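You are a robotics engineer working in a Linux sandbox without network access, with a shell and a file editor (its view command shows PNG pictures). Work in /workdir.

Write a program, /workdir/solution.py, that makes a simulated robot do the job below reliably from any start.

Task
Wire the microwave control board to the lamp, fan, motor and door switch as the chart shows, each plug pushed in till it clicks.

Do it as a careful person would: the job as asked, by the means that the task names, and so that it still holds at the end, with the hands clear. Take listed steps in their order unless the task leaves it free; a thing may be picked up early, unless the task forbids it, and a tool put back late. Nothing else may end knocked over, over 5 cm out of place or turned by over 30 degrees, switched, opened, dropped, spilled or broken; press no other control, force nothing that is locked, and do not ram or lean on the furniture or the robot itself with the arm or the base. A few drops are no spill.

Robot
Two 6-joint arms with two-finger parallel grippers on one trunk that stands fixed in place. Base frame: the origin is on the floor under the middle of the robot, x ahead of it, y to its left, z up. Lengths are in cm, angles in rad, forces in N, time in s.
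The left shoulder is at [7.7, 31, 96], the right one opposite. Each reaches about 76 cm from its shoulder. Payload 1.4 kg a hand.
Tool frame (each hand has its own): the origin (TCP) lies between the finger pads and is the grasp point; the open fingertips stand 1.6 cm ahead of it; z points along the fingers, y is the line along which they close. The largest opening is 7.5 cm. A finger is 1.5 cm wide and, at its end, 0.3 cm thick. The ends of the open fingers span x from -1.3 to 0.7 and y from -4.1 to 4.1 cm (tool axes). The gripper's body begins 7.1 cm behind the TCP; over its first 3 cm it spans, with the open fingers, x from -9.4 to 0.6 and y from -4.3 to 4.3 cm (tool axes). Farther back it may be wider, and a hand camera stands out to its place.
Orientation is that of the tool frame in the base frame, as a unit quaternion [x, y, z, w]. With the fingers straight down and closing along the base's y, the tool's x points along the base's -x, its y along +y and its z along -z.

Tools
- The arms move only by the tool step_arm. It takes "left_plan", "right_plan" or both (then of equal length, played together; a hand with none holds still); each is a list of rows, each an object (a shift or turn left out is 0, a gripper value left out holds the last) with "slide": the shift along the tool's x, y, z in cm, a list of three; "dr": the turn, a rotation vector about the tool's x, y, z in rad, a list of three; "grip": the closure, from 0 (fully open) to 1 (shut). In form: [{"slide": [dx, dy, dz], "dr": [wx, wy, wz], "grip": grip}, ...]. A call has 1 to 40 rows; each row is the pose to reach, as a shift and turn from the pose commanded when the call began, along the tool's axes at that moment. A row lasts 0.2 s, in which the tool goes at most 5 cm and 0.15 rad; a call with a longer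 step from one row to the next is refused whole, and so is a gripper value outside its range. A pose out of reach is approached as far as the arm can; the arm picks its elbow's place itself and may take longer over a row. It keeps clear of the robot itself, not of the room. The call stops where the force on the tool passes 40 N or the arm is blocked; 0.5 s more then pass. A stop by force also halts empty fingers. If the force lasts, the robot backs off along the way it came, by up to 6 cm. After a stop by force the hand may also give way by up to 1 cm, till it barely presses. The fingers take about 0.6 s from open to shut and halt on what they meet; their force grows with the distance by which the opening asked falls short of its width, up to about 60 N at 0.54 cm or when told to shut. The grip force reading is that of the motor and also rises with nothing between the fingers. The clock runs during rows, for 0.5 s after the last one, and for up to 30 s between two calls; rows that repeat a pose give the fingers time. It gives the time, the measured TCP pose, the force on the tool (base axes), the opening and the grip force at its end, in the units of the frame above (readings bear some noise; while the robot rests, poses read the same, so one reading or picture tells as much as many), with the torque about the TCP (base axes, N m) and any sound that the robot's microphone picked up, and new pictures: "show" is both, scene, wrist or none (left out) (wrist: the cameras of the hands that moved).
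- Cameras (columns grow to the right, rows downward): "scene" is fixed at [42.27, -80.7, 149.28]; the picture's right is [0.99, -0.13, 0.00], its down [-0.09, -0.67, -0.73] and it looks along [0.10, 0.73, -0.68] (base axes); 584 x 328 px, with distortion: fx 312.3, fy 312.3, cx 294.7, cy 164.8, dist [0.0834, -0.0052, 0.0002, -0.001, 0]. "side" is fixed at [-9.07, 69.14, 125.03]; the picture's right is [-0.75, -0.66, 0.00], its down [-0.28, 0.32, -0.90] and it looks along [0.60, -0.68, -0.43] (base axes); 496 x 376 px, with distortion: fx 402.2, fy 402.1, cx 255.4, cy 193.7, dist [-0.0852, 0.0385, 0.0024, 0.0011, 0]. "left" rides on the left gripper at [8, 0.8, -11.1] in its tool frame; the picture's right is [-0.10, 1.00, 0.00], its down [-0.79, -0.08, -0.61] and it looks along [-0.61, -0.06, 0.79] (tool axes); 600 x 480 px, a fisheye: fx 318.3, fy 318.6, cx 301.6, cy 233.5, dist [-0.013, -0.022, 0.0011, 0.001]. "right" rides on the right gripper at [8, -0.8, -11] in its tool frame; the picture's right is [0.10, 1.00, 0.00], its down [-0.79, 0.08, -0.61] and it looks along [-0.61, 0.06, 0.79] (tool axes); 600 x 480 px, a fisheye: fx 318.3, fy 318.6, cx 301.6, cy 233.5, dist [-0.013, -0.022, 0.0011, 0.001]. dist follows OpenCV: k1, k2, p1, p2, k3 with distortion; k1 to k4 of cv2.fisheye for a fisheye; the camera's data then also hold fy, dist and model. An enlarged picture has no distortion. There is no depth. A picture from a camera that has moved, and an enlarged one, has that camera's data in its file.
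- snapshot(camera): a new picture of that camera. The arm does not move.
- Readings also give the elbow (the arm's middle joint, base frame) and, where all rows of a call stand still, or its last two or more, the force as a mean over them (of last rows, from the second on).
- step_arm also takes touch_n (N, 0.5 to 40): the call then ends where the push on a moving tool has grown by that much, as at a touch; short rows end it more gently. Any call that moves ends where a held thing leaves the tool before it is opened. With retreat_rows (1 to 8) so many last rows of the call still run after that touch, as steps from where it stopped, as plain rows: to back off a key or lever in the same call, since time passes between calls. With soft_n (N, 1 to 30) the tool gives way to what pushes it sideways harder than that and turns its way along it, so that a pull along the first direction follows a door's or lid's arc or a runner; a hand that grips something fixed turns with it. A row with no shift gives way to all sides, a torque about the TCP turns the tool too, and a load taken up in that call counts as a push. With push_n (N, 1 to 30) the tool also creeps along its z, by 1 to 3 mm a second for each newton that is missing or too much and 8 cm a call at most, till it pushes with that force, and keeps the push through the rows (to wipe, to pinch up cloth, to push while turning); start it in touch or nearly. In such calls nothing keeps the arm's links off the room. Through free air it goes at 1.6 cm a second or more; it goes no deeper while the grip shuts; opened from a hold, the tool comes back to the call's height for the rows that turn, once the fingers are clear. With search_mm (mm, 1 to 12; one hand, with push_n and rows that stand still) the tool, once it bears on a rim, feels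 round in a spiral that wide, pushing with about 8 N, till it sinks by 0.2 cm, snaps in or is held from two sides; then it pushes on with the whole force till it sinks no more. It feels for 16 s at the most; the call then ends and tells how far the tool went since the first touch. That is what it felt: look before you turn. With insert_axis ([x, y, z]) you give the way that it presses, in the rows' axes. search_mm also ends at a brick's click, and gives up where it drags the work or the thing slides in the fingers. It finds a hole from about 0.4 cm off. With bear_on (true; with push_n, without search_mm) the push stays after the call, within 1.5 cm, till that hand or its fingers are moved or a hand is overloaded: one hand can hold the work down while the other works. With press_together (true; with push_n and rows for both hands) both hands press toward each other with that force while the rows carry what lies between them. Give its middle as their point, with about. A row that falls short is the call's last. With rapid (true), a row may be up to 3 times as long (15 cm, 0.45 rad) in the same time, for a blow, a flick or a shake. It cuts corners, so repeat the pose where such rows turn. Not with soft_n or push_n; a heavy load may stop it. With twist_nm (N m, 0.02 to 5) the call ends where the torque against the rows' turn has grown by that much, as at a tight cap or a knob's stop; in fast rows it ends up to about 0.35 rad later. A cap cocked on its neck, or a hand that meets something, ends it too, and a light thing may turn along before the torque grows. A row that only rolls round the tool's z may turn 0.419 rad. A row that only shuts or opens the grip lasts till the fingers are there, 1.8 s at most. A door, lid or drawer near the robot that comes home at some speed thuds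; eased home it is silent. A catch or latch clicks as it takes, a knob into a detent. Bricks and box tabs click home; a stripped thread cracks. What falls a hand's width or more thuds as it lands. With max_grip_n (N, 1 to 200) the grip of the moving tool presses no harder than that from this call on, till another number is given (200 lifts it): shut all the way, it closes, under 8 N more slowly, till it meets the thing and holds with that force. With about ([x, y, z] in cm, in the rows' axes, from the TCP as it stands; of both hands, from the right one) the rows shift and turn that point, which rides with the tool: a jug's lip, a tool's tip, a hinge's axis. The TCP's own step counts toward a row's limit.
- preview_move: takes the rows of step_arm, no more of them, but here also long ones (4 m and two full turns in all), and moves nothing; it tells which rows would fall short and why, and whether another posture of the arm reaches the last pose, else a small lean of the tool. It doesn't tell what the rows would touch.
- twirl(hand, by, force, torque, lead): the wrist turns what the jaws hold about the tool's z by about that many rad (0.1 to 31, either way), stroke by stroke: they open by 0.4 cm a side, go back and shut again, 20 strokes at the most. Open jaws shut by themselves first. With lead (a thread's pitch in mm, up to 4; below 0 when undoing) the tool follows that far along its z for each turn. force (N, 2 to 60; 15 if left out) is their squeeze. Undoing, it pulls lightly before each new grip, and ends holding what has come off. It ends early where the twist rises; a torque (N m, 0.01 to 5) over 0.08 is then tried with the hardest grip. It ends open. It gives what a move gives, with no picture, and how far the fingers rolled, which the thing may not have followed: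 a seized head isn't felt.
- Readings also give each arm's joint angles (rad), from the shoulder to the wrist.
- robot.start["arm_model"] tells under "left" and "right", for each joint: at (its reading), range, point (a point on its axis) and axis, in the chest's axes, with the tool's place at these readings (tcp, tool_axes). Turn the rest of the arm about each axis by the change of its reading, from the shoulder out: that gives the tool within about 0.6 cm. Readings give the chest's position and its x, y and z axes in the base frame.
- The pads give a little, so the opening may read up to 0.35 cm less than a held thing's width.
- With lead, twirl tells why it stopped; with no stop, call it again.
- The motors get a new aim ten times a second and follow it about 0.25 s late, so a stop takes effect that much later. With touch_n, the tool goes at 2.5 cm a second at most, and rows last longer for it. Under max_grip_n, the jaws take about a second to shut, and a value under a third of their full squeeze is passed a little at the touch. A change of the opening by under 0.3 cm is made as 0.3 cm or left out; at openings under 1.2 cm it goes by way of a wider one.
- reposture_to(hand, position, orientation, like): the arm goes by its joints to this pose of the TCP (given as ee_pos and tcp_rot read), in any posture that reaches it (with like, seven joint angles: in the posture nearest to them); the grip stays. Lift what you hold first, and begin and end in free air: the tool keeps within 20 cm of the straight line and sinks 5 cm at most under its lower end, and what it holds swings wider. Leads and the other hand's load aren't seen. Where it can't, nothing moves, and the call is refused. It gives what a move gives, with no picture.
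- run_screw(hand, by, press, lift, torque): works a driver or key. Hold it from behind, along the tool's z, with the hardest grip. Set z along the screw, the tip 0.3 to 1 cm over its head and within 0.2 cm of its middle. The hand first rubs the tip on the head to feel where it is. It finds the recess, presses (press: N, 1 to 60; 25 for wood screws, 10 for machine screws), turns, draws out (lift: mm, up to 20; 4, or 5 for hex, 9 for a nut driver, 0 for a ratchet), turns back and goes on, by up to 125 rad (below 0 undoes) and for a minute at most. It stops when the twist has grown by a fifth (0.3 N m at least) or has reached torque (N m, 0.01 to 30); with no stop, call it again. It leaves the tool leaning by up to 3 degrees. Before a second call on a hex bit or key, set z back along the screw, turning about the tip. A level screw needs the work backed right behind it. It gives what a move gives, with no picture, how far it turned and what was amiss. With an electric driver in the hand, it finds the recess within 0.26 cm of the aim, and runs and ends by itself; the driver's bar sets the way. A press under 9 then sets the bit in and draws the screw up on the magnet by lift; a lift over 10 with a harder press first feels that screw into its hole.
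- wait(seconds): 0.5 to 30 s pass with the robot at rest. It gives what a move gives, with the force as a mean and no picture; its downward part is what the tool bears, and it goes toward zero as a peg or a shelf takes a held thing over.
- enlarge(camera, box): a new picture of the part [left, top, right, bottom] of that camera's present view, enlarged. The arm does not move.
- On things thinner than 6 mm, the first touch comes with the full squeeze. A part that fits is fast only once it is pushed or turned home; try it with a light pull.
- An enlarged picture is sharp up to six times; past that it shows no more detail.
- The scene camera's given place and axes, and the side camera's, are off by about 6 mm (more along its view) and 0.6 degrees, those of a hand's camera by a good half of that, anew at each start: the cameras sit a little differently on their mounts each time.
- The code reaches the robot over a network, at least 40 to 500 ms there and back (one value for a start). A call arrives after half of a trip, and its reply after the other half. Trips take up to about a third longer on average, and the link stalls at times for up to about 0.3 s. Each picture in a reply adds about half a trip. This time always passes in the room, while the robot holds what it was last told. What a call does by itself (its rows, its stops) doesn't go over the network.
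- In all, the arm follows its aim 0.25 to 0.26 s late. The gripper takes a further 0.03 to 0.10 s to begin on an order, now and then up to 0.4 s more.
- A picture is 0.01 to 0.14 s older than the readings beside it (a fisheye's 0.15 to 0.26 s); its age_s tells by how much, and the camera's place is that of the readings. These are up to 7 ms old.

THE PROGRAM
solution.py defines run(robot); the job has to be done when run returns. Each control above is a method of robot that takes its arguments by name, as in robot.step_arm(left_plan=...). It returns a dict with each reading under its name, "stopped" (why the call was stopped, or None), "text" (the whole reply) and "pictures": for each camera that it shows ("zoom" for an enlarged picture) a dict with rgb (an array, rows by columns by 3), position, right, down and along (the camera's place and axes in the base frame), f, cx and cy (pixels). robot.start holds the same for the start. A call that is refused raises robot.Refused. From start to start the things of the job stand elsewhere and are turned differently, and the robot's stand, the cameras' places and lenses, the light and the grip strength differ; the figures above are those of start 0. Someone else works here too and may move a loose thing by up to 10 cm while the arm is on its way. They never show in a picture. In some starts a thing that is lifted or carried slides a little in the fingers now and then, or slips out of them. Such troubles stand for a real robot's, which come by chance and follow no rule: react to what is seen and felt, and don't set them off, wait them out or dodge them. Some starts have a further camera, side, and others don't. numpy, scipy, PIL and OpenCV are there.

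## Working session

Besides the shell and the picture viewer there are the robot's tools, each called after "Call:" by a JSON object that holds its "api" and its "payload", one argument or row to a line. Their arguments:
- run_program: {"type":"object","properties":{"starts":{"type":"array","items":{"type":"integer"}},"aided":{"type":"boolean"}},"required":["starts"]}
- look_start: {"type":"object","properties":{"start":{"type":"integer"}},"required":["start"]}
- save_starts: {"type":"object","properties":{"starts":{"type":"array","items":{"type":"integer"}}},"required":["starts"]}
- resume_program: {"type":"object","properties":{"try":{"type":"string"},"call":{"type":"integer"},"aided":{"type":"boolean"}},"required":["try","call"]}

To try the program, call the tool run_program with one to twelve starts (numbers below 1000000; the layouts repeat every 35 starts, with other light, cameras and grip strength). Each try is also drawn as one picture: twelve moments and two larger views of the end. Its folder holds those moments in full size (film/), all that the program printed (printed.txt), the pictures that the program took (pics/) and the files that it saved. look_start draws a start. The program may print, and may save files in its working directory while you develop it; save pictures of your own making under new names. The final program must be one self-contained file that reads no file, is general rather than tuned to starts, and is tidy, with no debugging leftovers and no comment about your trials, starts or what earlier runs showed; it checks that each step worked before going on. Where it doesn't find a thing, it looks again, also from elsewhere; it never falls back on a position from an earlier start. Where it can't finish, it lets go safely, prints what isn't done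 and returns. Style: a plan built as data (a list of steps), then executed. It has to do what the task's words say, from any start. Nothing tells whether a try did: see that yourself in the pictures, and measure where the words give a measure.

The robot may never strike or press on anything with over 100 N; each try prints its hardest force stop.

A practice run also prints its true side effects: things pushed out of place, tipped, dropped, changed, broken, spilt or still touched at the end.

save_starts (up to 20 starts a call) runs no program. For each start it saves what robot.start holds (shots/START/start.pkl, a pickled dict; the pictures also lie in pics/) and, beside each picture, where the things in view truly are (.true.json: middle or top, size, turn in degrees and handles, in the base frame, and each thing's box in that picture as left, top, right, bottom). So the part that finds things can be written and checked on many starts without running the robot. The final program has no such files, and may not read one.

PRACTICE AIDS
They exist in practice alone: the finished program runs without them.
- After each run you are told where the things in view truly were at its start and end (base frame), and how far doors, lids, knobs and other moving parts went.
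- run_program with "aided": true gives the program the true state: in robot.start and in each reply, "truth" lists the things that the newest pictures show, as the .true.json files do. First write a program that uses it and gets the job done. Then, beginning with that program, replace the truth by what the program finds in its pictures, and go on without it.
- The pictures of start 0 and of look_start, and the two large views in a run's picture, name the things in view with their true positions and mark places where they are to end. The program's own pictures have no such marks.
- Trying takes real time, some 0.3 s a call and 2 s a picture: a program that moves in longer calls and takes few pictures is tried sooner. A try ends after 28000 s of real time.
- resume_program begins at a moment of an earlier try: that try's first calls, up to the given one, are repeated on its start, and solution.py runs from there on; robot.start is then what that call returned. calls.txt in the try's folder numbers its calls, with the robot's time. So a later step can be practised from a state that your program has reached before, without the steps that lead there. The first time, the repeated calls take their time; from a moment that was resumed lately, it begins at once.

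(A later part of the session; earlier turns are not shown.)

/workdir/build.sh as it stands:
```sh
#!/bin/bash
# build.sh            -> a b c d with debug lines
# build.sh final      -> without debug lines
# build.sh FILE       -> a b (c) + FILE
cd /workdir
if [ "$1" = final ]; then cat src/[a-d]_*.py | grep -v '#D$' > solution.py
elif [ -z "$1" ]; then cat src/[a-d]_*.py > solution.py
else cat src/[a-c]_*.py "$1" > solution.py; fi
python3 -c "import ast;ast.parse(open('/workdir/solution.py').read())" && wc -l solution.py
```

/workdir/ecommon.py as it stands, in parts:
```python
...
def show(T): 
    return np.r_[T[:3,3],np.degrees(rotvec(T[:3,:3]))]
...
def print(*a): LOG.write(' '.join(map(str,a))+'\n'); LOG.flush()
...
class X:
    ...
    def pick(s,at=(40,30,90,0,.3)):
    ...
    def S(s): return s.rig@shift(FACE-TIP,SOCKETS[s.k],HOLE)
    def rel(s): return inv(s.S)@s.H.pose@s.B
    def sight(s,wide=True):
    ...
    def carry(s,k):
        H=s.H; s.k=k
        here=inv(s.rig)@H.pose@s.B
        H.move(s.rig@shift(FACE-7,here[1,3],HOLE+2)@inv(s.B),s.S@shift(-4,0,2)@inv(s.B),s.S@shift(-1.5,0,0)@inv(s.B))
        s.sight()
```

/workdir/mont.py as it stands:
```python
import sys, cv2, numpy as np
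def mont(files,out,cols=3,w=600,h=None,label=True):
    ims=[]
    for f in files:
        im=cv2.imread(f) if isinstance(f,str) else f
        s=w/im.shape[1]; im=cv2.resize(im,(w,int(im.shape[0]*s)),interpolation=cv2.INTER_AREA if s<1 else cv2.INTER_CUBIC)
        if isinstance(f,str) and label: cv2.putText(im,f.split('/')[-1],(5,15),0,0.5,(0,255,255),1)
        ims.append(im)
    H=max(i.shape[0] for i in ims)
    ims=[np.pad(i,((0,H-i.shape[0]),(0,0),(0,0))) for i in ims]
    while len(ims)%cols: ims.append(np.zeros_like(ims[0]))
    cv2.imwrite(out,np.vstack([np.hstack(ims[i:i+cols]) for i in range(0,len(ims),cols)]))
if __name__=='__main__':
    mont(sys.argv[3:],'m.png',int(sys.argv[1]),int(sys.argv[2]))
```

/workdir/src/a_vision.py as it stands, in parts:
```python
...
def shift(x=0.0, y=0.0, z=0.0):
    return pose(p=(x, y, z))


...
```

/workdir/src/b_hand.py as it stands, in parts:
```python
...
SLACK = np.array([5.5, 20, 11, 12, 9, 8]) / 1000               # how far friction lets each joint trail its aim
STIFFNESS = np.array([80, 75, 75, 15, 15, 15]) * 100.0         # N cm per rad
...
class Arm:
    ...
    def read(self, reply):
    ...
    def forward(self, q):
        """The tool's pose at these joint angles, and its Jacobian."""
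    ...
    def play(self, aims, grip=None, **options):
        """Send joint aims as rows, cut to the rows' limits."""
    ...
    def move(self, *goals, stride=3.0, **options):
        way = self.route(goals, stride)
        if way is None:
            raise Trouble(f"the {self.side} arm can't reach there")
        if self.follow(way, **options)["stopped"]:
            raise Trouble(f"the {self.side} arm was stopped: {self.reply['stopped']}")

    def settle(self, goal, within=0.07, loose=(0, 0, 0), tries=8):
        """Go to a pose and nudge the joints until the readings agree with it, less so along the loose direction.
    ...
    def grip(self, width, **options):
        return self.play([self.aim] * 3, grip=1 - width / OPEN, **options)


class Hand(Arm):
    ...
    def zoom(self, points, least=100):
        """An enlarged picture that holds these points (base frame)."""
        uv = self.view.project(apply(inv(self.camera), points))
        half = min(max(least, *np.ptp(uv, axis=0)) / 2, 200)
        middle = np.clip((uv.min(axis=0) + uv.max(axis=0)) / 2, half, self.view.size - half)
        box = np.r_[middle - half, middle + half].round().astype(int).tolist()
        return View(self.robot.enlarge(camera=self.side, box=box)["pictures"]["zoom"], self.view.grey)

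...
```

```bash
cd /workdir/runs/010_start0 && cat log.txt | sed 's/ None \[\] False//; s/\.  */. /g' | cut -c1-170
```

```text
left mount [  7.99   0.78 -11.09] [  8.07   1.17 -11.6 ]
True
rig [ 51.1   -3.97  74. 0. 0. -11.82] 0.8130718954248366 [ 1.06 -2.51  0. ] 0.4409063036265479
[array([51.8 , 24.62, 74.65]), array([53.65, 29.1 , 74.65])]
plug [ 52.44  24.41  74.66   0.31   0.38 -20.83] 1.0 0.41532177166880047
settle 0 [ 0.07 -0.12  0.08]
4 plug [ 52.63  25.01  74.68   0.82   0.37 -21.54] 1.0 [-4.35  0.82  0.7 ]
settle 0 [ 0.03  0.09 -0.02]
1.2 plug [ 52.52  25.33  74.64   0.76   0.28 -21.33] 1.0 [ 0.24 -0.64  2.03]
settle 0 [ 0.03  0.03 -0.02]
0 plug [ 52.4   25.32  74.7    0.59   0.45 -21.49] 0.9787234042553191 [-0.17 -0.65  1.77]
before [-0.09 -0.01  0.02 -0.05  0.17 -0.03]
1.4
inhand [-0.04 -0.03  0. 0.44  0.33 -0.11] 0.85
inhand [-0.07 -0.02  0.02  0.64  0.6  -0.18] 0.99
rig [ 51.96  -3.58  74. 0. 0. -11.49] 0.79 [ 1.34 -2.07  0. ] 0.28 NOSE [-2.43 -0.72 -0.11  0.19  0.54 -0.59]
=== trial 0 0
settle 2 [-0.19  0.02  0.01]
inhand [-0.12 -0.01  0.05  0.67  0.85 -0.09] 0.99
rig [ 51.92  -3.52  74. 0. 0. -11.51] 0.77 [ 1.27 -2.33  0. ] 0.28 NOSE [-0.39 -0.02  0.02  0.44 -0.55  0.14]
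settle 7 [-0.09  0.01 -0.01]
ready [-0.11  0.01  0.01  0.34  0.06 -0.16]
0 [-0.14  0.02  0.04  0.3   0.21 -0.2 ] [-3.5  3.1  1.2]
1 [-0.07  0.03  0.06  0.27  0.26  0.02] [-5. 4.3 -0.2]
2 [-0.05  0.02  0.07  0.27  0.26  0.02] [-4.4  2.6  0.6]
3 [0.03 0.04 0.06 0.09 0.36 0.04] [-4.7  3.1  0.1]
4.5 [ 0.12  0.05  0.09 -0.05  0.23  0.19] [-4.3  1. 0.5]
6 [ 0.16  0.09  0.09 -0.19  0.18  0.14] [-8. 3.6 -0.8]
inhand [-0.13 -0.01  0.06  0.48  1.19 -0.35] 0.97
rig [ 52.1  -3.4  74. 0. 0. -11.3] 0.75 [ 1.25 -1.85  0. ] 0.27 NOSE [-0.01 -0.03  0.09 -0.17  0.96 -0.34]
back [-1.09  0.12 -0.55  0.33  0.56 -0.15] [ 4.04 -2.85 -1.17]
=== trial 0 0.15
settle 3 [ 0.13 -0. -0.01]
inhand [-0.11 -0.01  0.04  0.42  0.82 -0.28] 0.99
rig [ 51.81  -3.66  74. 0. 0. -11.72] 0.84 [ 1.16 -1.92  0. ] 0.2 NOSE [-0.49  0.23  0.06 -0. -0.02  0.62]
settle 2 [-0.06 -0.03  0.03]
ready [-0.14  0.05  0.13  0.41 -0.27 -0.02]
0 [-0.16  0.26 -0.18  0.5   0.72  0.24] [-4.1  2.6  0.1]
1 [-0. 0.22 -0.02  0.45  0.51  0.13] [-3.8  2.7 -0.2]
2 [ 0.04  0.24 -0.01  0.45  0.51  0.13] [-4.2  2.4 -0.6]
3 [0.08 0.24 0.01 0.42 0.46 0.25] [-2.1  0.6 -1.2]
4.5 [0.13 0.27 0.02 0.42 0.46 0.25] [-4.8  2.2 -0.9]
6 [0.19 0.28 0.01 0.39 0.36 0.31] [-7.9  3.5 -2. ]
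inhand [-0.09 -0.02  0.04  0.26  1.03 -0.42] 0.97
rig [ 52.12  -3.41  74. 0. 0. -11.28] 0.78 [ 1.23 -1.93  0. ] 0.27 NOSE [-0.03  0.03  0.07  0.29  0.53 -0.27]
back [-1.13  0.19 -0.36  0.28  0.51 -0.05] [ 3.82 -2.88 -1.16]
=== trial 0 -0.15
settle 3 [-0.05 -0.01  0.05]
inhand [-0.1  -0.02  0.05  0.4   0.94 -0.43] 0.99
rig [ 51.72  -3.68  74. 0. 0. -11.7 ] 0.71 [ 1.31 -2.6   0. ] 0.3 NOSE [-0.21  0.33 -0.15  0.71 -1.14  0.75]
settle 7 [ 0.02 -0.17  0.1 ]
ready [-0.26  0.17 -0.25  0.2   0.37  0.06]
0 [-0.12  0.09 -0.17  0.14  0.17 -0.05] [-3. 2.5  0.8]
1 [ 0.16 -0.04 -0.01  0.01 -0.08 -0.06] [-5.1  2.8  1.6]
2 [ 0.19 -0.02  0.01 -0. 0.25 -0. ] [-5.8  3.5  0.7]
3 [ 0.22  0. 0.04 -0.06  0.15 -0.01] [-6.9  3.2  0.3]
4.5 [ 0.25  0.01  0.06  0.05  0.25 -0.05] [-6.6  3.1  0.1]
6 [ 0.3   0. 0.07  0.02  0.2  -0.05] [-8.9  3.1  0.5]
inhand [-0.1  -0.01  0.04  0.33  0.99 -0.39] 0.97
rig [ 52.14  -3.41  74. 0. 0. -11.26] 0.76 [ 1.27 -2. 0. ] 0.26 NOSE [-0.06 -0.28  0.02  0.19  0.79 -0.45]
back [-1.18  0.07 -0.7   0.36  0.77 -0.17] [ 4.03 -3.14 -1.29]
=== trial 0.15 0
settle 2 [-0.06  0.03  0.08]
inhand [-0.1  -0.02  0.04  0.17  0.83 -0.39] 0.99
rig [ 51.99  -3.47  74. 0. 0. -11.5 ] 0.76 [ 1.36 -2.23  0. ] 0.21 NOSE [-0.4   0.19 -0.13 -0.06 -0.3   0.2 ]
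settle 7 [0.23 0.02 0.03]
ready [-0.44  0.08 -0.04  0.07  0.64 -0.35]
0 [-0.15  0.16 -0.04  0.1   0.36 -0.05] [-4.4  3.2  1.3]
1 [-0.04  0.16 -0.01  0.13  0.41 -0.05] [-5.4  2.3 -0.6]
2 [-0.01  0.16 -0. 0.16  0.41 -0.1 ] [-5.6  1.7 -0.3]
3 [ 0.01  0.17 -0. 0.1   0.31  0.01] [-6.6  2.7 -1.1]
4.5 [0.09 0.16 0.02 0.19 0.26 0.05] [-5.5  1.7 -0.4]
6 [ 0.18  0.2   0.03 -0.01  0.11  0.06] [-10.3   3.8  -0.3]
inhand [-0.14 -0.01  0.07  0.35  1.34 -0.51] 0.97
rig [ 52.14  -3.38  74. 0. 0. -11.24] 0.74 [ 1.18 -1.57  0. ] 0.26 NOSE [ 0. 0.12  0.1   0.3   1.29 -0.31]
back [-1.06  0.3  -0.56  0.33  0.66 -0.03] [ 3.8  -2.68 -1.54]
=== trial -0.15 0
settle 3 [-0.02  0.01 -0.06]
inhand [-0.08 -0.02  0.03  0.17  0.85 -0.53] 0.99
rig [ 51.78  -3.68  74. 0. 0. -11.76] 0.75 [ 1.37 -2.38  0. ] 0.32 NOSE [-0.22  0.14  0.09 -0.28 -1.22  0.55]
settle 5 [ 0.05 -0.05  0.02]
ready [-0.26 -0.1  -0.02  0.56  0.27 -0.12]
0 [-0.12  0.01 -0.05  0.27  0.3  -0.06] [-4.4  3.4  1.1]
1 [ 0.14 -0.14  0.12  0.05 -0.16 -0.01] [-4.7  2.7  0.6]
2 [ 0.18 -0.12  0.12  0.11 -0.01  0.05] [-7.4  4.6  0.5]
3 [ 0.2  -0.11  0.14  0.17  0.3   0.07] [-6.8  4.5 -0.7]
4.5 [ 0.24 -0.11  0.16  0.05  0.3   0.03] [-6.5  3.2 -0.1]
6 [ 0.28 -0.08  0.16  0.11  0.3  -0.08] [-7.6  3.7  0.2]
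inhand [-0.07 -0.02  0.02  0.05  0.92 -0.36] 0.96
rig [ 52.15  -3.4   74. 0. 0. -11.35] 0.76 [ 1.12 -1.73  0. ] 0.28 NOSE [-0.03 -0.37  0.11  0.05  1.07 -0.32]
back [-1.12 -0.06 -0.46  0.23  0.94 -0.09] [ 3.81 -3.16 -1.78]
=== trial 0 0.28
settle 3 [ 0.04  0.06 -0.05]
inhand [-0.11 -0.01  0.05  0.11  1.09 -0.48] 0.97
rig [ 51.87  -3.62  74. 0. 0. -11.73] 0.76 [ 1.23 -2.09  0. ] 0.22 NOSE [-0.44  0.15  0.29  0.18 -0.13 -0.06]
settle 7 [ 0.07  0.09 -0.02]
ready [-0.25 -0.11  0.3  -0.03  0.07 -0.05]
0 [-0.19  0.13  0.24  0.24  0.48 -0.16] [-4.2  2.6  1. ]
1 [ 0.01  0.06  0.32  0.19  0.38 -0.17] [-3.7  1.4  0. ]
2 [ 0.04  0.08  0.33  0.28  0.33 -0.01] [-5.3  2.4  0.9]
3 [ 0.06  0.08  0.34  0.08  0.18 -0.06] [-5.2  3.3  1.4]
4.5 [ 0.08  0.11  0.36  0.11  0.35 -0.02] [-6.9  3.3 -1.3]
6 [ 0.12  0.11  0.37 -0.03  0.3  -0.07] [-8.4  3.1  0. ]
inhand [-0.07 -0.02  0.02  0.09  0.73 -0.45] 0.99
rig [ 52.12  -3.39  74. 0. 0. -11.38] 0.77 [ 1.17 -1.84  0. ] 0.27 NOSE [-0.04 -0.13  0.39  0. 0.19 -0.38]
back [-1.07  0.06 -0.23  0.16  0.57 -0.24] [ 3.87 -2.94 -1.17]
=== trial 0 -0.28
settle 0 [-0.1  -0.01  0.06]
inhand [-0.11 -0.01  0.05  0.05  0.87 -0.43] 0.97
rig [ 51.96  -3.45  74. 0. 0. -11.45] 0.75 [ 1.18 -2.21  0. ] 0.31 NOSE [-0.39  0.13 -0.27 -0.17  0.01  0.38]
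settle 5 [0.08 0.03 0.01]
ready [-0.28 -0.04 -0.3   0.26  0.22 -0.21]
0 [-0.08  0.04 -0.19  0.27  0.37 -0.07] [-2.9  4. 1.6]
1 [-0.05  0.06 -0.18  0.17  0.42 -0.11] [-3. 1.1  1.5]
2 [-0.01  0.07 -0.17  0.18  0.42 -0.11] [-5.3  2.8  0.6]
3 [ 0.02  0.09 -0.17  0.15  0.37  0. ] [-6.4  2.9  1. ]
4.5 [ 0.04  0.08 -0.16  0.1   0.39 -0.02] [-6.6  3.2  0.4]
6 [ 0.08  0.08 -0.15  0.05  0.29 -0.02] [-8.8  4.5 -0.4]
inhand [-0.13 -0.01  0.05  0.2   1.02 -0.38] 0.97
rig [ 52.1   -3.43  74. 0. 0. -11.33] 0.74 [ 1.12 -1.71  0. ] 0.27 NOSE [-0.08  0.04 -0.19  0.36  0.92 -0.09]
back [-1.09  0.2  -0.85  0.39  0.64  0.07] [ 4.07 -3.16 -1.53]
=== trial 0.28 0
settle 6 [ 0.1   0.01 -0.06]
inhand [-0.11 -0.01  0.05  0.12  0.82 -0.42] 0.97
rig [ 51.92  -3.46  74. 0. 0. -11.52] 0.75 [ 1.39 -2.22  0. ] 0.33 NOSE [-0.52  0.29  0.12 -0.38 -0.19 -0.16]
settle 6 [ 0. -0.01  0.02]
ready [-0.21  0.29 -0.02 -0.07  0.27  0.12]
0 [-0.16  0.28 -0. 0.03  0.32 -0.03] [-3.4  3.3  0.2]
1 [-0.03  0.24  0.12  0.06  0.37  0.03] [-2.9  1.9  0.1]
2 [0.04 0.25 0.15 0.03 0.32 0.03] [-3.8 -0.2  1.4]
3 [0.07 0.25 0.13 0.04 0.32 0.03] [-6.1  3. 1.1]
4.5 [ 0.09  0.27  0.13  0.03  0.22 -0.08] [-7.6  3.1 -1.4]
6 [0.13 0.28 0.14 0.03 0.22 0.03] [-6.6  1.7  1. ]
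inhand [-0.09 -0.02  0.03  0.16  0.92 -0.54] 0.97
rig [ 52.12  -3.37  74. 0. 0. -11.21] 0.74 [ 1.19 -1.98  0. ] 0.27 NOSE [-0.02  0.18  0.06 -0.01  0.62 -0.39]
back [-1.12  0.45 -0.53  0.4   0.67  0.03] [ 4.04 -2.53 -1.45]
=== trial 0 0
settle 3 [-0.12  0.02  0.04]
inhand [-0.11 -0.02  0.04  0.13  0.81 -0.47] 0.97
rig [ 51.95  -3.48  74. 0. 0. -11.49] 0.83 [ 1.22 -2.08  0. ] 0.29 NOSE [-0.35  0.12 -0.01  0.25 -0.62  0.49]
settle 4 [ 0.02  0.01 -0.02]
ready [-0.23 -0.02  0.02  0.12  0.24 -0.22]
0 [-0.11  0.02  0.04  0.25  0.39 -0.2 ] [-4.3  2.5  1. ]
1 [-0.07  0.03  0.06  0.37  0.52 -0.17] [-4.1  3. 0.7]
2 [-0.01  0.04  0.07  0.32  0.42 -0.12] [-4.7  2.9  0. ]
3 [ 0.03  0.05  0.08  0.27  0.32 -0.12] [-4.4  3.4  0.3]
4.5 [ 0.14  0.08  0.09  0.32  0.42 -0. ] [-7.6  3.5 -0.9]
6 [ 0.21  0.05  0.1   0.21  0.21 -0.01] [-9.1  3.8  0. ]
inhand [-0.2   0. 0.1   0.19  1.83 -0.39] 0.97
rig [ 52.12  -3.42  74. 0. 0. -11.33] 0.76 [ 1.21 -1.86  0. ] 0.26 NOSE [-0.04 -0. 0.13  0.35  1.44 -0.08]
back [-1.09  0.18 -0.53  0.19  0.78 -0.11] [ 3.92 -2.52 -1.6 ]
```

```bash
cd /workdir/runs/010_start0 && ls d*sock* | tr '\n' ' '; python3 - <<'E'
import sys; sys.path.insert(0,'/workdir')
import cv2, glob, numpy as np
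from mont import mont
fs=sorted(glob.glob('d*sock*'))
ims=[]
for i in (1,2,4,6,14,18):
    im=cv2.imread(fs[i])[230:560,130:460]; ims.append((255*(im/255.)**0.65).astype(np.uint8))
mont(ims,'/workdir/m.png',3,560)
E
```

```text
d006_sock.jpg d008_sock.jpg d010_sock.jpg d012_sock.jpg d014_sock.jpg d016_sock.jpg d018_sock.jpg d020_sock.jpg d022_sock.jpg d024_sock.jpg d026_sock.jpg d028_sock.jpg d030_sock.jpg d032_sock.jpg d034_sock.jpg d036_sock.jpg d038_sock.jpg d040_sock.jpg d042_sock.jpg 
```

View /workdir/m.png

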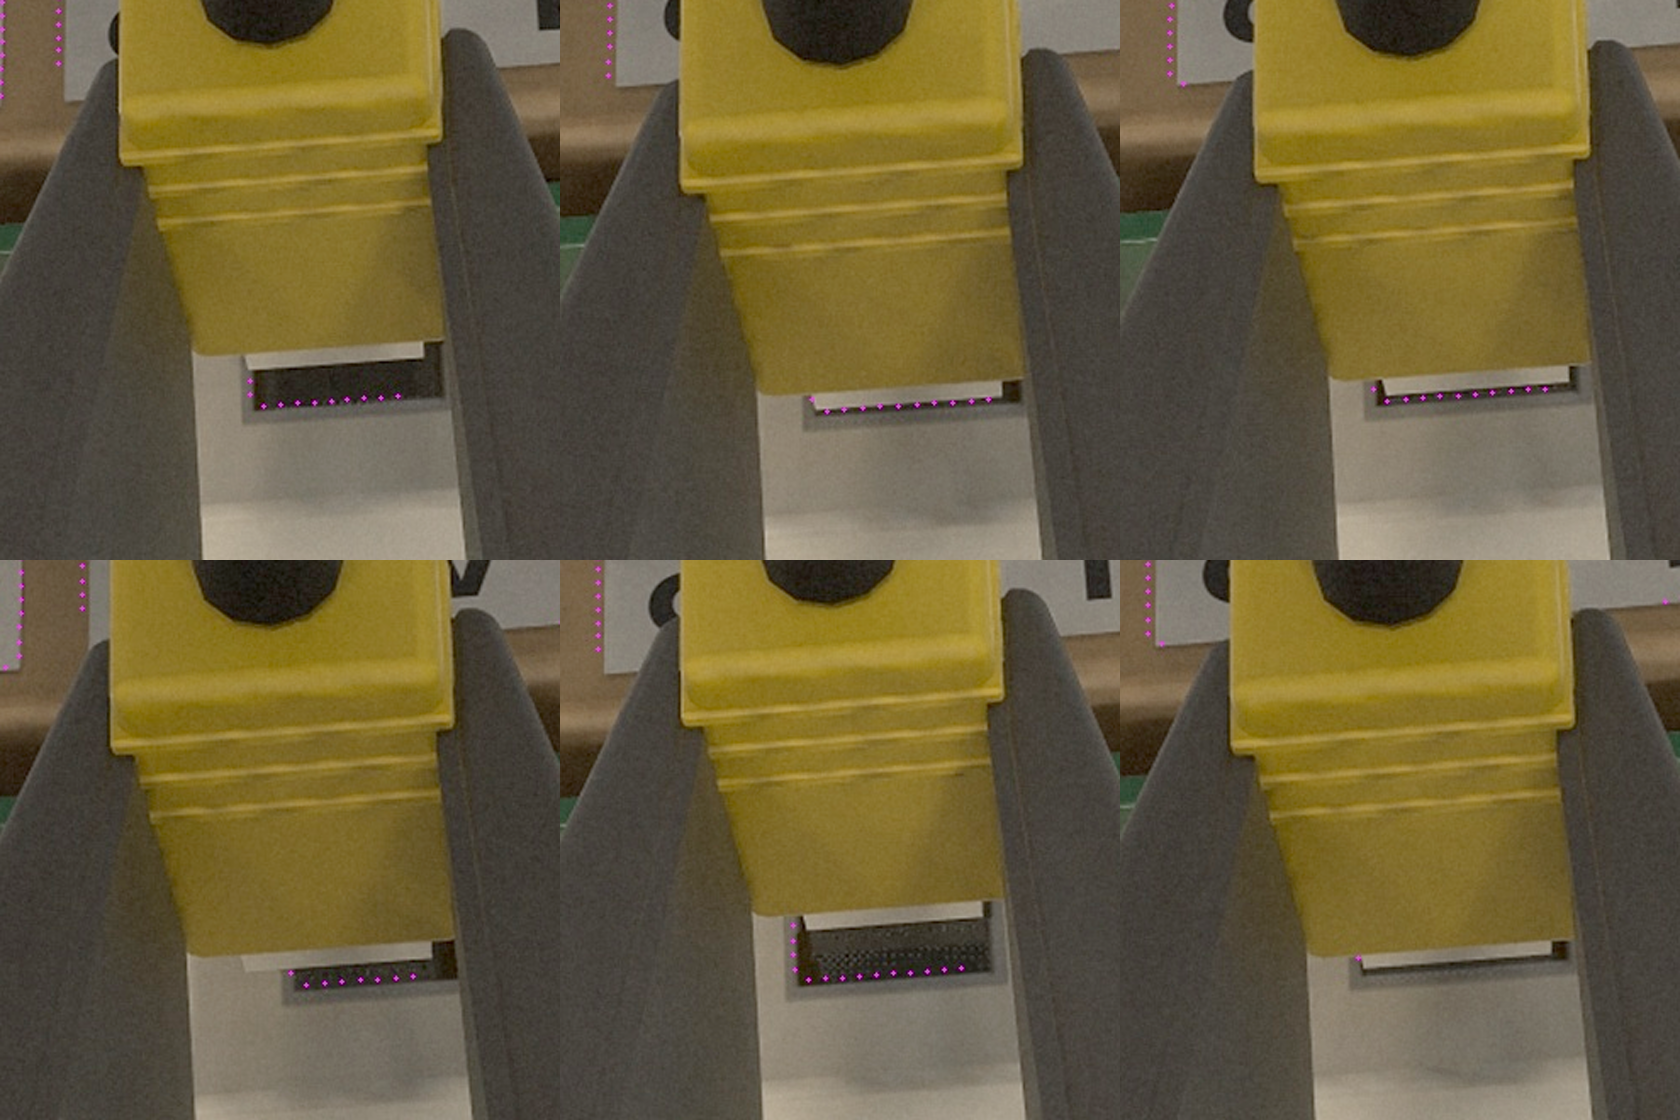

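```bash
cd /workdir && cat ecommon.py - > e4.py <<'E'
def press(H,axis,F,q=None,lat=np.zeros(3),rows=2):
    q=H.q if q is None else q
    J=H.forward(q)[1]; lead=J[:3].T@(axis*F+lat)/STIFFNESS
    return H.play([q+lead+np.clip(lead*1.5,-SLACK,SLACK)*0.8]*rows)
def run(robot):
    x=X(robot,'left','yellow'); H=x.H
    x.pick(); x.carry(3)
    axis=x.S[:3,0]
    H.settle(x.S@shift(-0.5,0,-0.1)@inv(x.B),0.1,axis); x.sight()
    for it in range(6):
        H.settle(x.S@shift(-0.2,0,-0.08)@inv(x.B),0.06,axis); x.sight(False)
        r=x.rel()
        if abs(r[1,3])<0.1 and abs(r[2,3]+0.5*min(-r[0,3],0.4)-0.0)<0.1: break
    q0=H.q.copy()
    for F in (1,2,4,6,8,10,12.5,15,17.5,20,22.5,25,28,31):
        r=press(H,axis,F,q0)
        print(F,show(x.rel()),H.force,r['stopped'],[k for k in r if 'sound' in k], 'click' in r['text'])
        if F in (2,6,10,15,20,25,31) or 'click' in r['text']: x.sight(False)
        if x.rel()[0,3]>1.6 or r['stopped'] or 'click' in r['text']: break
    print(r['text'],list(r))
    H.play([H.q]*3); x.sight(False); q0=H.q.copy()
    for F in (2,4,6,9,12):
        r=press(H,axis,-F,q0); print(-F,show(x.rel()),H.force,r['stopped'], 'click' in r['text'])
        if x.rel()[0,3]<-0.3: break
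    x.sight(False)
    H.play([H.q]*3); H.grip(3.0); H.move(shift(-2,0,6)@H.pose,show='both')
E
./build.sh e4.py
```

```text
691 solution.py
```

Call:
{"api": "run_program", "payload": {
  "starts": [0],
  "aided": true
}}

```text
start 0: the program ran to its end; ended at 63 s after 51 calls; force stops 0; side effects: none; picture: runs/011_start0/film.png
truly, at the start (base frame, cm): yellow harness lead middle [43.0, 30.6, 74.2]; yellow harness plug middle [53.7, 29.7, 74.6], turned -108.0 degrees; yellow harness plug middle [52.2, 25.2, 74.6], turned -108.0 degrees; blue harness lead middle [48.6, 43.8, 74.2]; blue harness plug middle [59.3, 43.0, 74.6], turned -108.0 degrees; blue harness plug middle [57.8, 38.4, 74.6], turned -108.0 degrees; red harness lead middle [58.8, -46.8, 74.2]; red harness plug middle [67.5, -40.5, 74.6], turned -67.0 degrees; red harness plug middle [69.4, -44.9, 74.6], turned -67.0 degrees; green harness lead middle [46.0, -31.3, 74.2]; green harness plug middle [56.8, -30.5, 74.6], turned -99.0 degrees; green harness plug middle [56.0, -35.3, 74.6], turned -99.0 degrees
truly, at the end (base frame, cm): yellow harness lead middle [39.8, 12.5, 74.3]; yellow harness plug middle [49.8, 24.8, 74.6], turned -44.0 degrees; yellow harness plug middle [44.7, -1.5, 74.7], turned -134.0 degrees; blue harness lead middle [48.6, 43.8, 74.2]; blue harness plug middle [59.3, 43.0, 74.6], turned -108.0 degrees; blue harness plug middle [57.8, 38.4, 74.6], turned -108.0 degrees; red harness lead middle [58.8, -46.8, 74.2]; red harness plug middle [67.5, -40.5, 74.6], turned -67.0 degrees; red harness plug middle [69.4, -44.9, 74.6], turned -67.0 degrees; green harness lead middle [46.0, -31.3, 74.2]; green harness plug middle [56.8,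 -30.5, 74.6], turned -99.0 degrees; green harness plug middle [56.0, -35.3, 74.6], turned -99.0 degrees; test rig middle [51.8, -3.4, 77.6], turned -98.0 degrees; wiring chart middle [79.1, -2.5, 87.3], turned -75.0 degrees
```

```bash
cd /workdir/runs/011_start0 && tail -n +14 log.txt | grep -v '^right\|^chest\|^inhand' | sed 's/ None \[\] False//; s/\.  */. /g; s/^rig.*NOSE/NOSE/' | cut -c1-400
```

```text
NOSE [-2.41 -0.67 -0.02  0.1   0.86 -0.64]
settle 2 [-0.2   0.07 -0.05]
NOSE [-0.26 -0.11 -0.03  0.01 -0.81 -0.16]
settle 3 [ 0.06 -0.03 -0.03]
NOSE [-0.31 -0.03 -0.1  -0.04  0.48 -0.15]
1 [-0.18 -0.08 -0.04 -0.25  0.08 -0.16] [-2.7  1.2 -1.3]
2 [ 0.01 -0.14  0.06 -0.34 -0.32 -0.13] [-2.9  0.6 -0.1]
NOSE [-0.14 -0.13  0.04 -0.41 -0.26 -0.13]
4 [-0.05 -0.11  0.08 -0.42 -0.28  0.11] [-3.7  1.5 -2.3]
6 [-0. -0.09  0.08 -0.45 -0.33  0.11] [-6.3  2.4 -4. ]
NOSE [-0.15 -0.14  0.08 -0.29 -0.35 -0.06]
8 [-0.09 -0.13  0.11 -0.34 -0.45  0.05] [-5.2  0.6 -4.3]
10 [-0.01 -0.11  0.12 -0.4  -0.55  0.05] [-7. 1.7 -5. ]
NOSE [-0.18 -0.12  0.11 -0.28 -0.5  -0.02]
12.5 [-0.11 -0.07  0.19 -0.33 -0.56  0.14] [-8.3  1. -5.9]
15 [-0.02 -0.03  0.2  -0.44 -0.76  0.2 ] [-11. 2.5  -6.5]
NOSE [-0.14 -0.04  0.11 -0.35  0.34  0.08]
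17.5 [-0.49 -0.08 -0.08 -0.3   1.2  -0.3 ] [-1.7  0.5  1.2] stopped in row 2 (left hand): the arm was blocked; the commanded pose is now the measured one [] False
time_s: 54.1
left_ee_pos: [44.39, 0.05, 78.72]
left_tcp_rot: [0.092, 0.974, -0.03, 0.203]
left_contact_force: [-1.7, 0.5, 1.2]
left_torque: [-0.03, -0.1, 0.0]
left_width: 1.4
left_grasp_force: 59.7
left_joint angles: [0.682, 0.808, 0.0, 1.484, 0.473, 1.744, 0.461]
left_elbow: [22.4, 16.7, 114.29]
left joints allow a turn about the tool's z of: [2.618, -1.571]
stops so far: 1
stopped in row 2 (left hand): the arm was blocked; the commanded pose is now the measured one ['stopped', 'text', 'time_s', 'left_ee_pos', 'left_tcp_rot', 'left_contact_force', 'left_torque', 'left_width', 'left_grasp_force', 'left_joint angles', 'left_elbow', 'right_ee_pos', 'right_tcp_rot', 'right_contact_force', 'right_torque', 'right_width', 'right_grasp_force', 'right_joint angles', 'right_el
NOSE [-0.21 -0.03 -0.19 -0.54  0.46 -0.1 ]
-2 [-0.47 -0.2  -0.22 -0.62  0.76 -0.41] [ 1.1 -0.5  3.4] None False
NOSE [-1.81 -0.12  0.8  -0.87  0.75 -0.21]
```

```bash
cd /workdir && cat ecommon.py - > e5.py <<'E'
def short(r): return [l for l in r['text'].split('\n') if not l.startswith(('right','chest','left_','left j'))]
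def run(robot):
    x=X(robot,'left','yellow'); H=x.H
    x.pick(); x.carry(3)
    axis=x.S[:3,0]
    H.settle(x.S@shift(-0.5,0,-0.1)@inv(x.B),0.1,axis); x.sight()
    for it in range(6):
        H.settle(x.S@shift(-0.2,0,0)@inv(x.B),0.06,axis); x.sight(False)
        r=x.rel()
        if abs(r[1,3])<0.1 and abs(r[2,3])<0.1: break
    print('CALL')
    for F,s in ((10,3),(20,3),(30,3)):
        r=H.read(robot.step_arm(left_plan=[{}]*3,push_n=F,search_mm=s,insert_axis=x.B[:3,0].tolist(),show='both'))
        print(F,show(x.rel()),H.force,short(r)); x.sight()
        if 'click' in r['text']: break
E
./build.sh e5.py
```

```text
680 solution.py
```

Call:
{"api": "run_program", "payload": {
  "starts": [0],
  "aided": true
}}

```text
start 0: the program ran to its end; ended at 102 s after 44 calls; force stops 0; side effects: hn yellow lead b is still touched; picture: runs/012_start0/film.png
truly, at the start (base frame, cm): yellow harness lead middle [43.0, 30.6, 74.2]; yellow harness plug middle [53.7, 29.7, 74.6], turned -108.0 degrees; yellow harness plug middle [52.2, 25.2, 74.6], turned -108.0 degrees; blue harness lead middle [48.6, 43.8, 74.2]; blue harness plug middle [59.3, 43.0, 74.6], turned -108.0 degrees; blue harness plug middle [57.8, 38.4, 74.6], turned -108.0 degrees; red harness lead middle [58.8, -46.8, 74.2]; red harness plug middle [67.5, -40.5, 74.6], turned -67.0 degrees; red harness plug middle [69.4, -44.9, 74.6], turned -67.0 degrees; green harness lead middle [46.0, -31.3, 74.2]; green harness plug middle [56.8, -30.5, 74.6], turned -99.0 degrees; green harness plug middle [56.0, -35.3, 74.6], turned -99.0 degrees
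truly, at the end (base frame, cm): yellow harness lead middle [39.8, 11.7, 75.7]; yellow harness plug middle [49.8, 24.8, 74.6], turned -44.0 degrees; yellow harness plug middle [45.0, -0.6, 78.0], turned -101.0 degrees; blue harness lead middle [48.6, 43.8, 74.2]; blue harness plug middle [59.3, 43.0, 74.6], turned -108.0 degrees; blue harness plug middle [57.8, 38.4, 74.6], turned -108.0 degrees; red harness lead middle [58.8, -46.8, 74.2]; red harness plug middle [67.5, -40.5, 74.6], turned -67.0 degrees; red harness plug middle [69.4, -44.9, 74.6], turned -67.0 degrees; green harness lead middle [46.0, -31.3, 74.2]; green harness plug middle [56.8, -30.5, 74.6], turned -99.0 degrees; green harness plug middle [56.0, -35.3, 74.6], turned -99.0 degrees; test rig middle [51.9, -3.4, 77.6], turned -98.0 degrees; wiring chart middle [79.1, -2.5, 87.3], turned -75.0 degrees
```

```bash
cd /workdir/runs/012_start0 && tail -n +14 log.txt | sed 's/ None \[\] False//; s/\.  */. /g; s/^rig.*NOSE/NOSE/' | cut -c1-700; tail -8 calls.txt | cut -c1-200; python3 ../../mont.py 4 420 $(ls d*sock* | tail -4)
```

```text
inhand [-0.08 -0.02  0.01  0.4   0.27  0.1 ] 0.86
inhand [-0.1  -0.02  0.01  0.61  0.58 -0.16] 0.99
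NOSE [-2.45 -0.61 -0.13  0.29  0.72 -0.86]
settle 1 [ 0.05 -0.01  0.07]
inhand [-0.08 -0.02 -0. 0.39  0.35 -0.16] 0.99
NOSE [-0.53 -0.12 -0.18 -0.11 -0.15 -0.26]
settle 7 [-0.05 -0.06  0.03]
inhand [-0.12 -0.02  0.02  0.48  0.69 -0.22] 0.99
NOSE [-0.18  0.07 -0.06  0.54  0.54 -0.16]
CALL
10 [ 0.21 -0.16  0.42 10.1  13.84 -0.84] [-10.87   6.88   6.53] ['time_s: 64.9', 'the left tool went since the first touch: [0.22, -0.25, 0.32]']
inhand [-0.35  0.04  0.17  0.81  2.6   0.56] 0.85
NOSE [-0.07  0.01  0.6  12.01 16.01 -0.37]
20 [-0. 0.02  0.83 10.77 20.82 -0.59] [-11.62   6.99   7.96] ['time_s: 83.3', "left hand out of reach, approached as far as the arm can: row 3 (row 3: the arm can't take that pose from this posture; short by 0.0 cm and 0.0 rad)", 'the left tool went since the first touch: [0.14, -0.01, 0.18]']
inhand [-0.38  0.04  0.18  0.76  2.89  0.77] 0.82
NOSE [-0.06 -0. 0.79 11.04 21.59 -0.61]
30 [ 0.06  0.02  0.85  9.35 22.01 -0.45] [-11.93   6.96   6.67] ['time_s: 101.2', "left hand out of reach, approached as far as the arm can: row 3 (row 3: the arm can't take that pose from this posture; short by 0.0 cm and 0.0 rad)", 'the left tool went since the first touch: [0.03, 0.03, 0.03]']
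inhand [-0.42  0.06  0.21  0.83  3.05  0.91] 0.8
NOSE [-0.07  0.01  0.86  9.46 22.45 -0.3 ]
37 65.4 s snapshot
38 65.7 s enlarge
39 83.3 s step_arm
40 83.7 s snapshot
41 84.0 s enlarge
42 101.2 s step_arm
43 101.6 s snapshot
44 102.0 s enlarge
```

View /workdir/runs/012_start0/m.png

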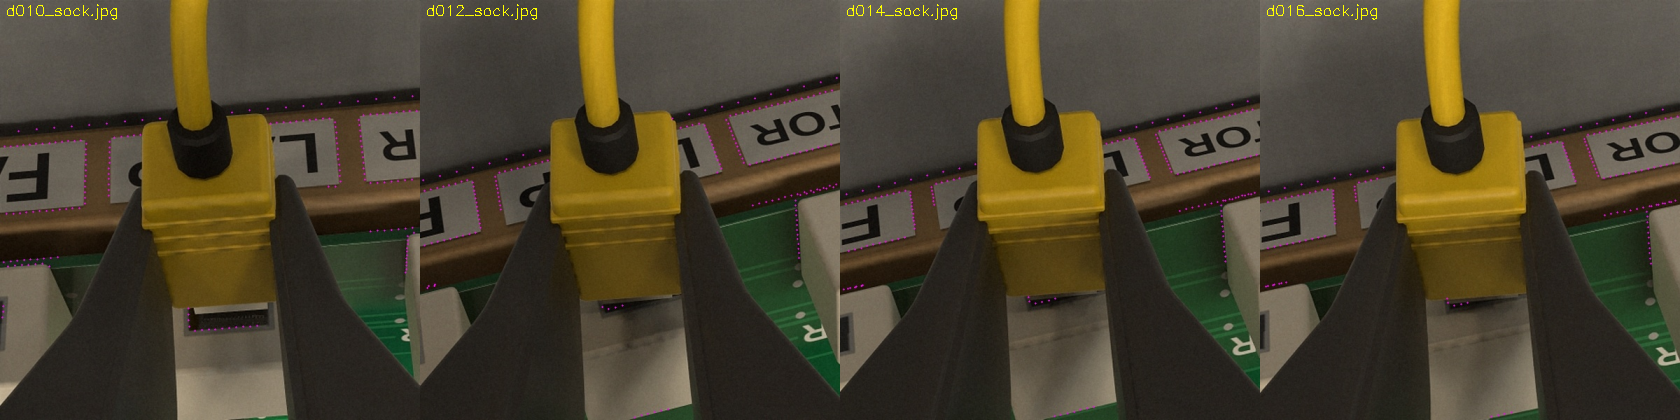

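```bash
cd /workdir && ls runs/010_start0/pics/*zoom.png | tr '\n' ' ' | sed 's#runs/010_start0/pics/##g'; python3 - <<'E'
import cv2, glob, numpy as np
from mont import mont
def crop(f,b,g=0.45):
    im=cv2.imread(f)[b[1]:b[3],b[0]:b[2]]; return (255*(im/255.)**g).astype(np.uint8)
fs=sorted(glob.glob('runs/010_start0/pics/*zoom.png'))
ims=[crop('runs/003_start0/pics/005_zoom.png',(225,235,365,375)),crop('runs/003_start0/pics/003_zoom.png',(240,250,380,390)),crop('runs/008_start0/pics/065_zoom.png',(300,430,460,590)),crop('runs/008_start0/pics/075_zoom.png',(260,370,420,530)),crop(fs[20],(240,390,400,550)),crop('runs/008_start0/pics/075_zoom.png',(0,380,160,540))]
mont(ims,'m.png',3,560)
E
```

```text
003_zoom.png 009_zoom.png 014_zoom.png 016_zoom.png 018_zoom.png 022_zoom.png 026_zoom.png 031_zoom.png 051_zoom.png 060_zoom.png 073_zoom.png 081_zoom.png 101_zoom.png 109_zoom.png 128_zoom.png 136_zoom.png 152_zoom.png 160_zoom.png 179_zoom.png 184_zoom.png 199_zoom.png 210_zoom.png 226_zoom.png 234_zoom.png 248_zoom.png 
```

View /workdir/m.png

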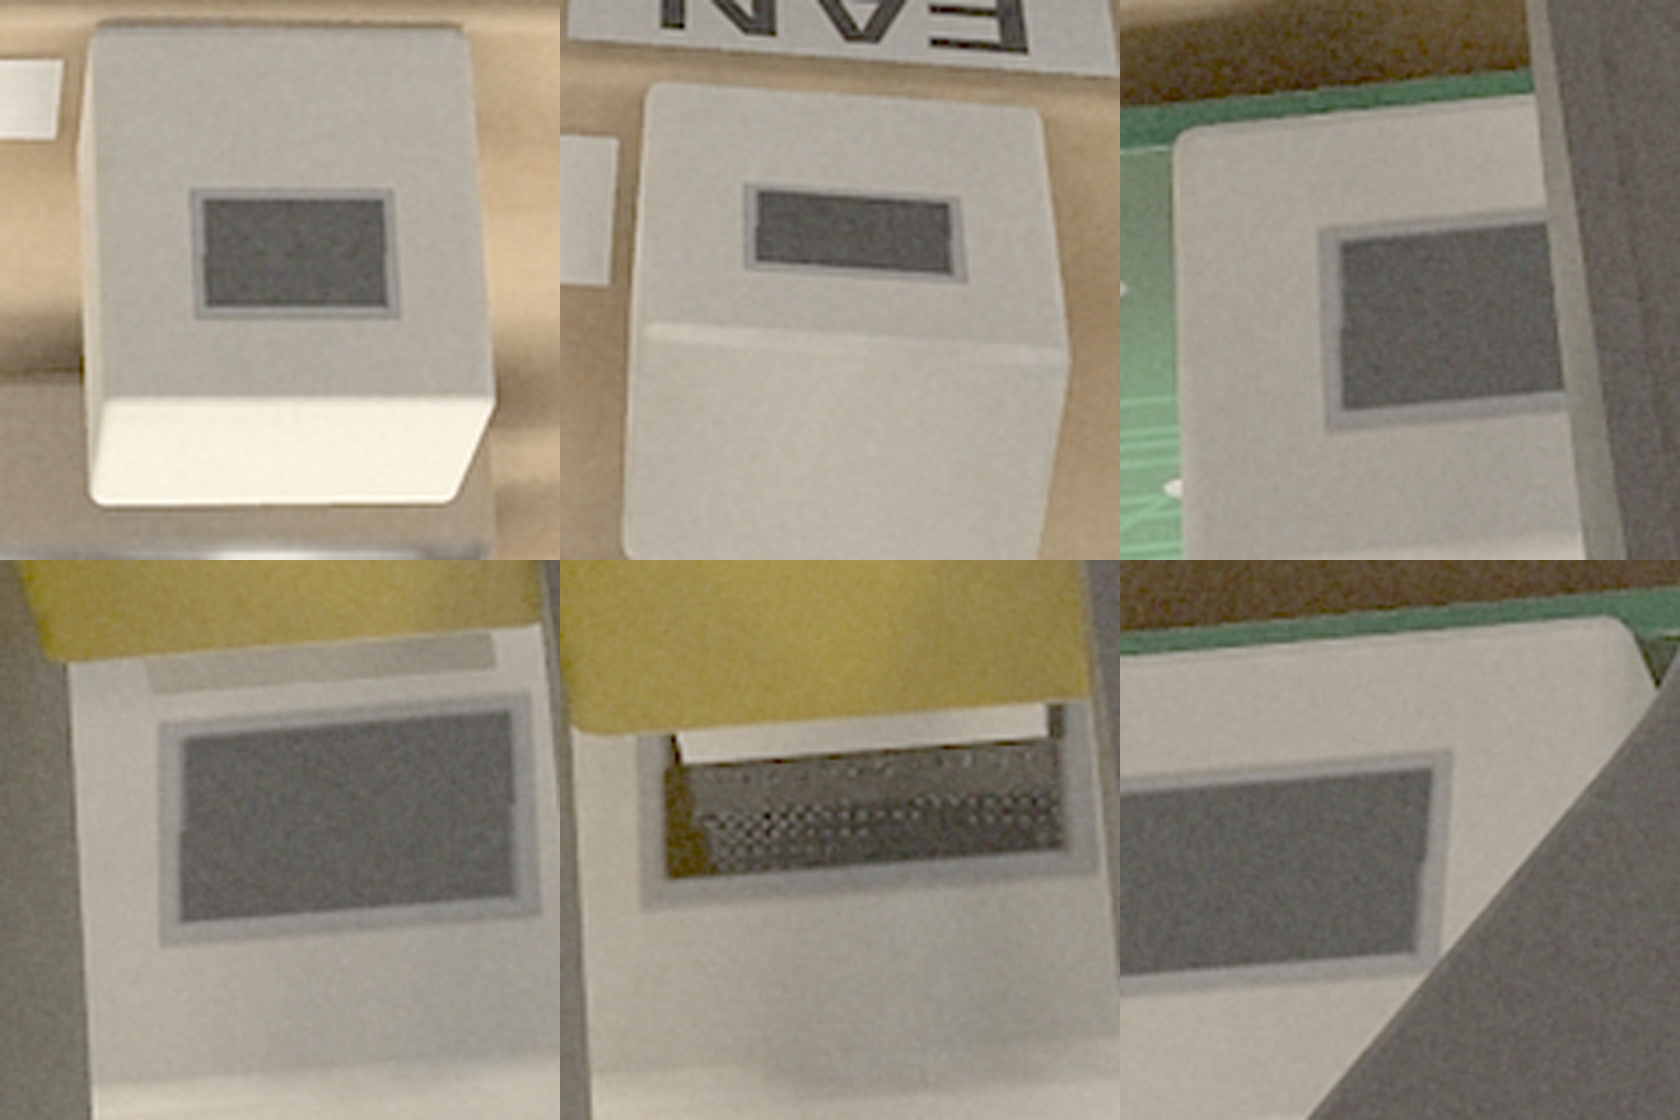

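```bash
cd /workdir && cat >> ecommon.py <<'E'
def short(r): return [l for l in r['text'].split('\n') if not l.startswith(('right','chest','left_','left j','time_s'))]
def press(H,axis,F,q=None,lat=np.zeros(3),rows=2,**kw):
    q=H.q if q is None else q
    J=H.forward(q)[1]; lead=J[:3].T@(axis*F+lat)/STIFFNESS
    return H.play([q+lead+np.clip(lead*1.5,-SLACK,SLACK)*0.8]*rows,**kw)
E
cat ecommon.py - > e6.py <<'E'
def run(robot):
    x=X(robot,'left','yellow'); H=x.H
    x.pick(); x.carry(3)
    axis=x.S[:3,0]
    T,J=H.forward(H.q); print('J',J[:3]); 
    H.settle(x.S@shift(-0.5,0,-0.1)@inv(x.B),0.1,axis); x.sight()
    off=np.array([0,-0.15])
    for it in range(14):
        H.settle(x.S@shift(-0.15,*off)@inv(x.B),0.06,axis); print('== peck',it,off,show(x.rel()))
        q0=H.q.copy()
        for F in (1,2,4): r=press(H,axis,F,q0)
        x.sight(it%4==0); e=x.rel()[:3,3]
        if abs(e[1])<0.08 and abs(e[2])<0.08 or e[0]>0.1:
            for F in (7,10,12,14): 
                r=press(H,axis,F,q0); print(F,show(x.rel()),H.force,short(r))
                if r['stopped'] or x.rel()[0,3]>1.2: break
            x.sight(False)
            if x.rel()[0,3]>0.3: break
            for F in (9,5): press(H,axis,F,q0,rows=1)
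        press(H,axis,2,q0,rows=1);  H.play([q0]); H.move(x.S@shift(-0.5,*off)@inv(x.B),stride=0.3)
        off=off-0.4*e[1:]
E
./build.sh e6.py
```

```text
691 solution.py
```

Call:
{"api": "run_program", "payload": {
  "starts": [0],
  "aided": true
}}

```text
start 0: the program ran to its end; ended at 276 s after 256 calls; force stops 0; side effects: hn yellow lead b is still touched; picture: runs/013_start0/film.png
truly, at the start (base frame, cm): yellow harness lead middle [43.0, 30.6, 74.2]; yellow harness plug middle [53.7, 29.7, 74.6], turned -108.0 degrees; yellow harness plug middle [52.2, 25.2, 74.6], turned -108.0 degrees; blue harness lead middle [48.6, 43.8, 74.2]; blue harness plug middle [59.3, 43.0, 74.6], turned -108.0 degrees; blue harness plug middle [57.8, 38.4, 74.6], turned -108.0 degrees; red harness lead middle [58.8, -46.8, 74.2]; red harness plug middle [67.5, -40.5, 74.6], turned -67.0 degrees; red harness plug middle [69.4, -44.9, 74.6], turned -67.0 degrees; green harness lead middle [46.0, -31.3, 74.2]; green harness plug middle [56.8, -30.5, 74.6], turned -99.0 degrees; green harness plug middle [56.0, -35.3, 74.6], turned -99.0 degrees
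truly, at the end (base frame, cm): yellow harness lead middle [40.0, 12.0, 74.9]; yellow harness plug middle [50.0, 25.4, 74.6], turned -42.0 degrees; yellow harness plug middle [44.8, -0.6, 77.5], turned -98.0 degrees; blue harness lead middle [48.6, 43.8, 74.2]; blue harness plug middle [59.3, 43.0, 74.6], turned -108.0 degrees; blue harness plug middle [57.8, 38.4, 74.6], turned -108.0 degrees; red harness lead middle [58.8, -46.8, 74.2]; red harness plug middle [67.5, -40.5, 74.6], turned -67.0 degrees; red harness plug middle [69.4, -44.9, 74.6], turned -67.0 degrees; green harness lead middle [46.0, -31.3, 74.2]; green harness plug middle [56.8, -30.5, 74.6], turned -99.0 degrees; green harness plug middle [56.0, -35.3, 74.6], turned -99.0 degrees; test rig middle [51.9, -3.4, 77.6], turned -98.0 degrees; wiring chart middle [79.1, -2.5, 87.3], turned -75.0 degrees
```

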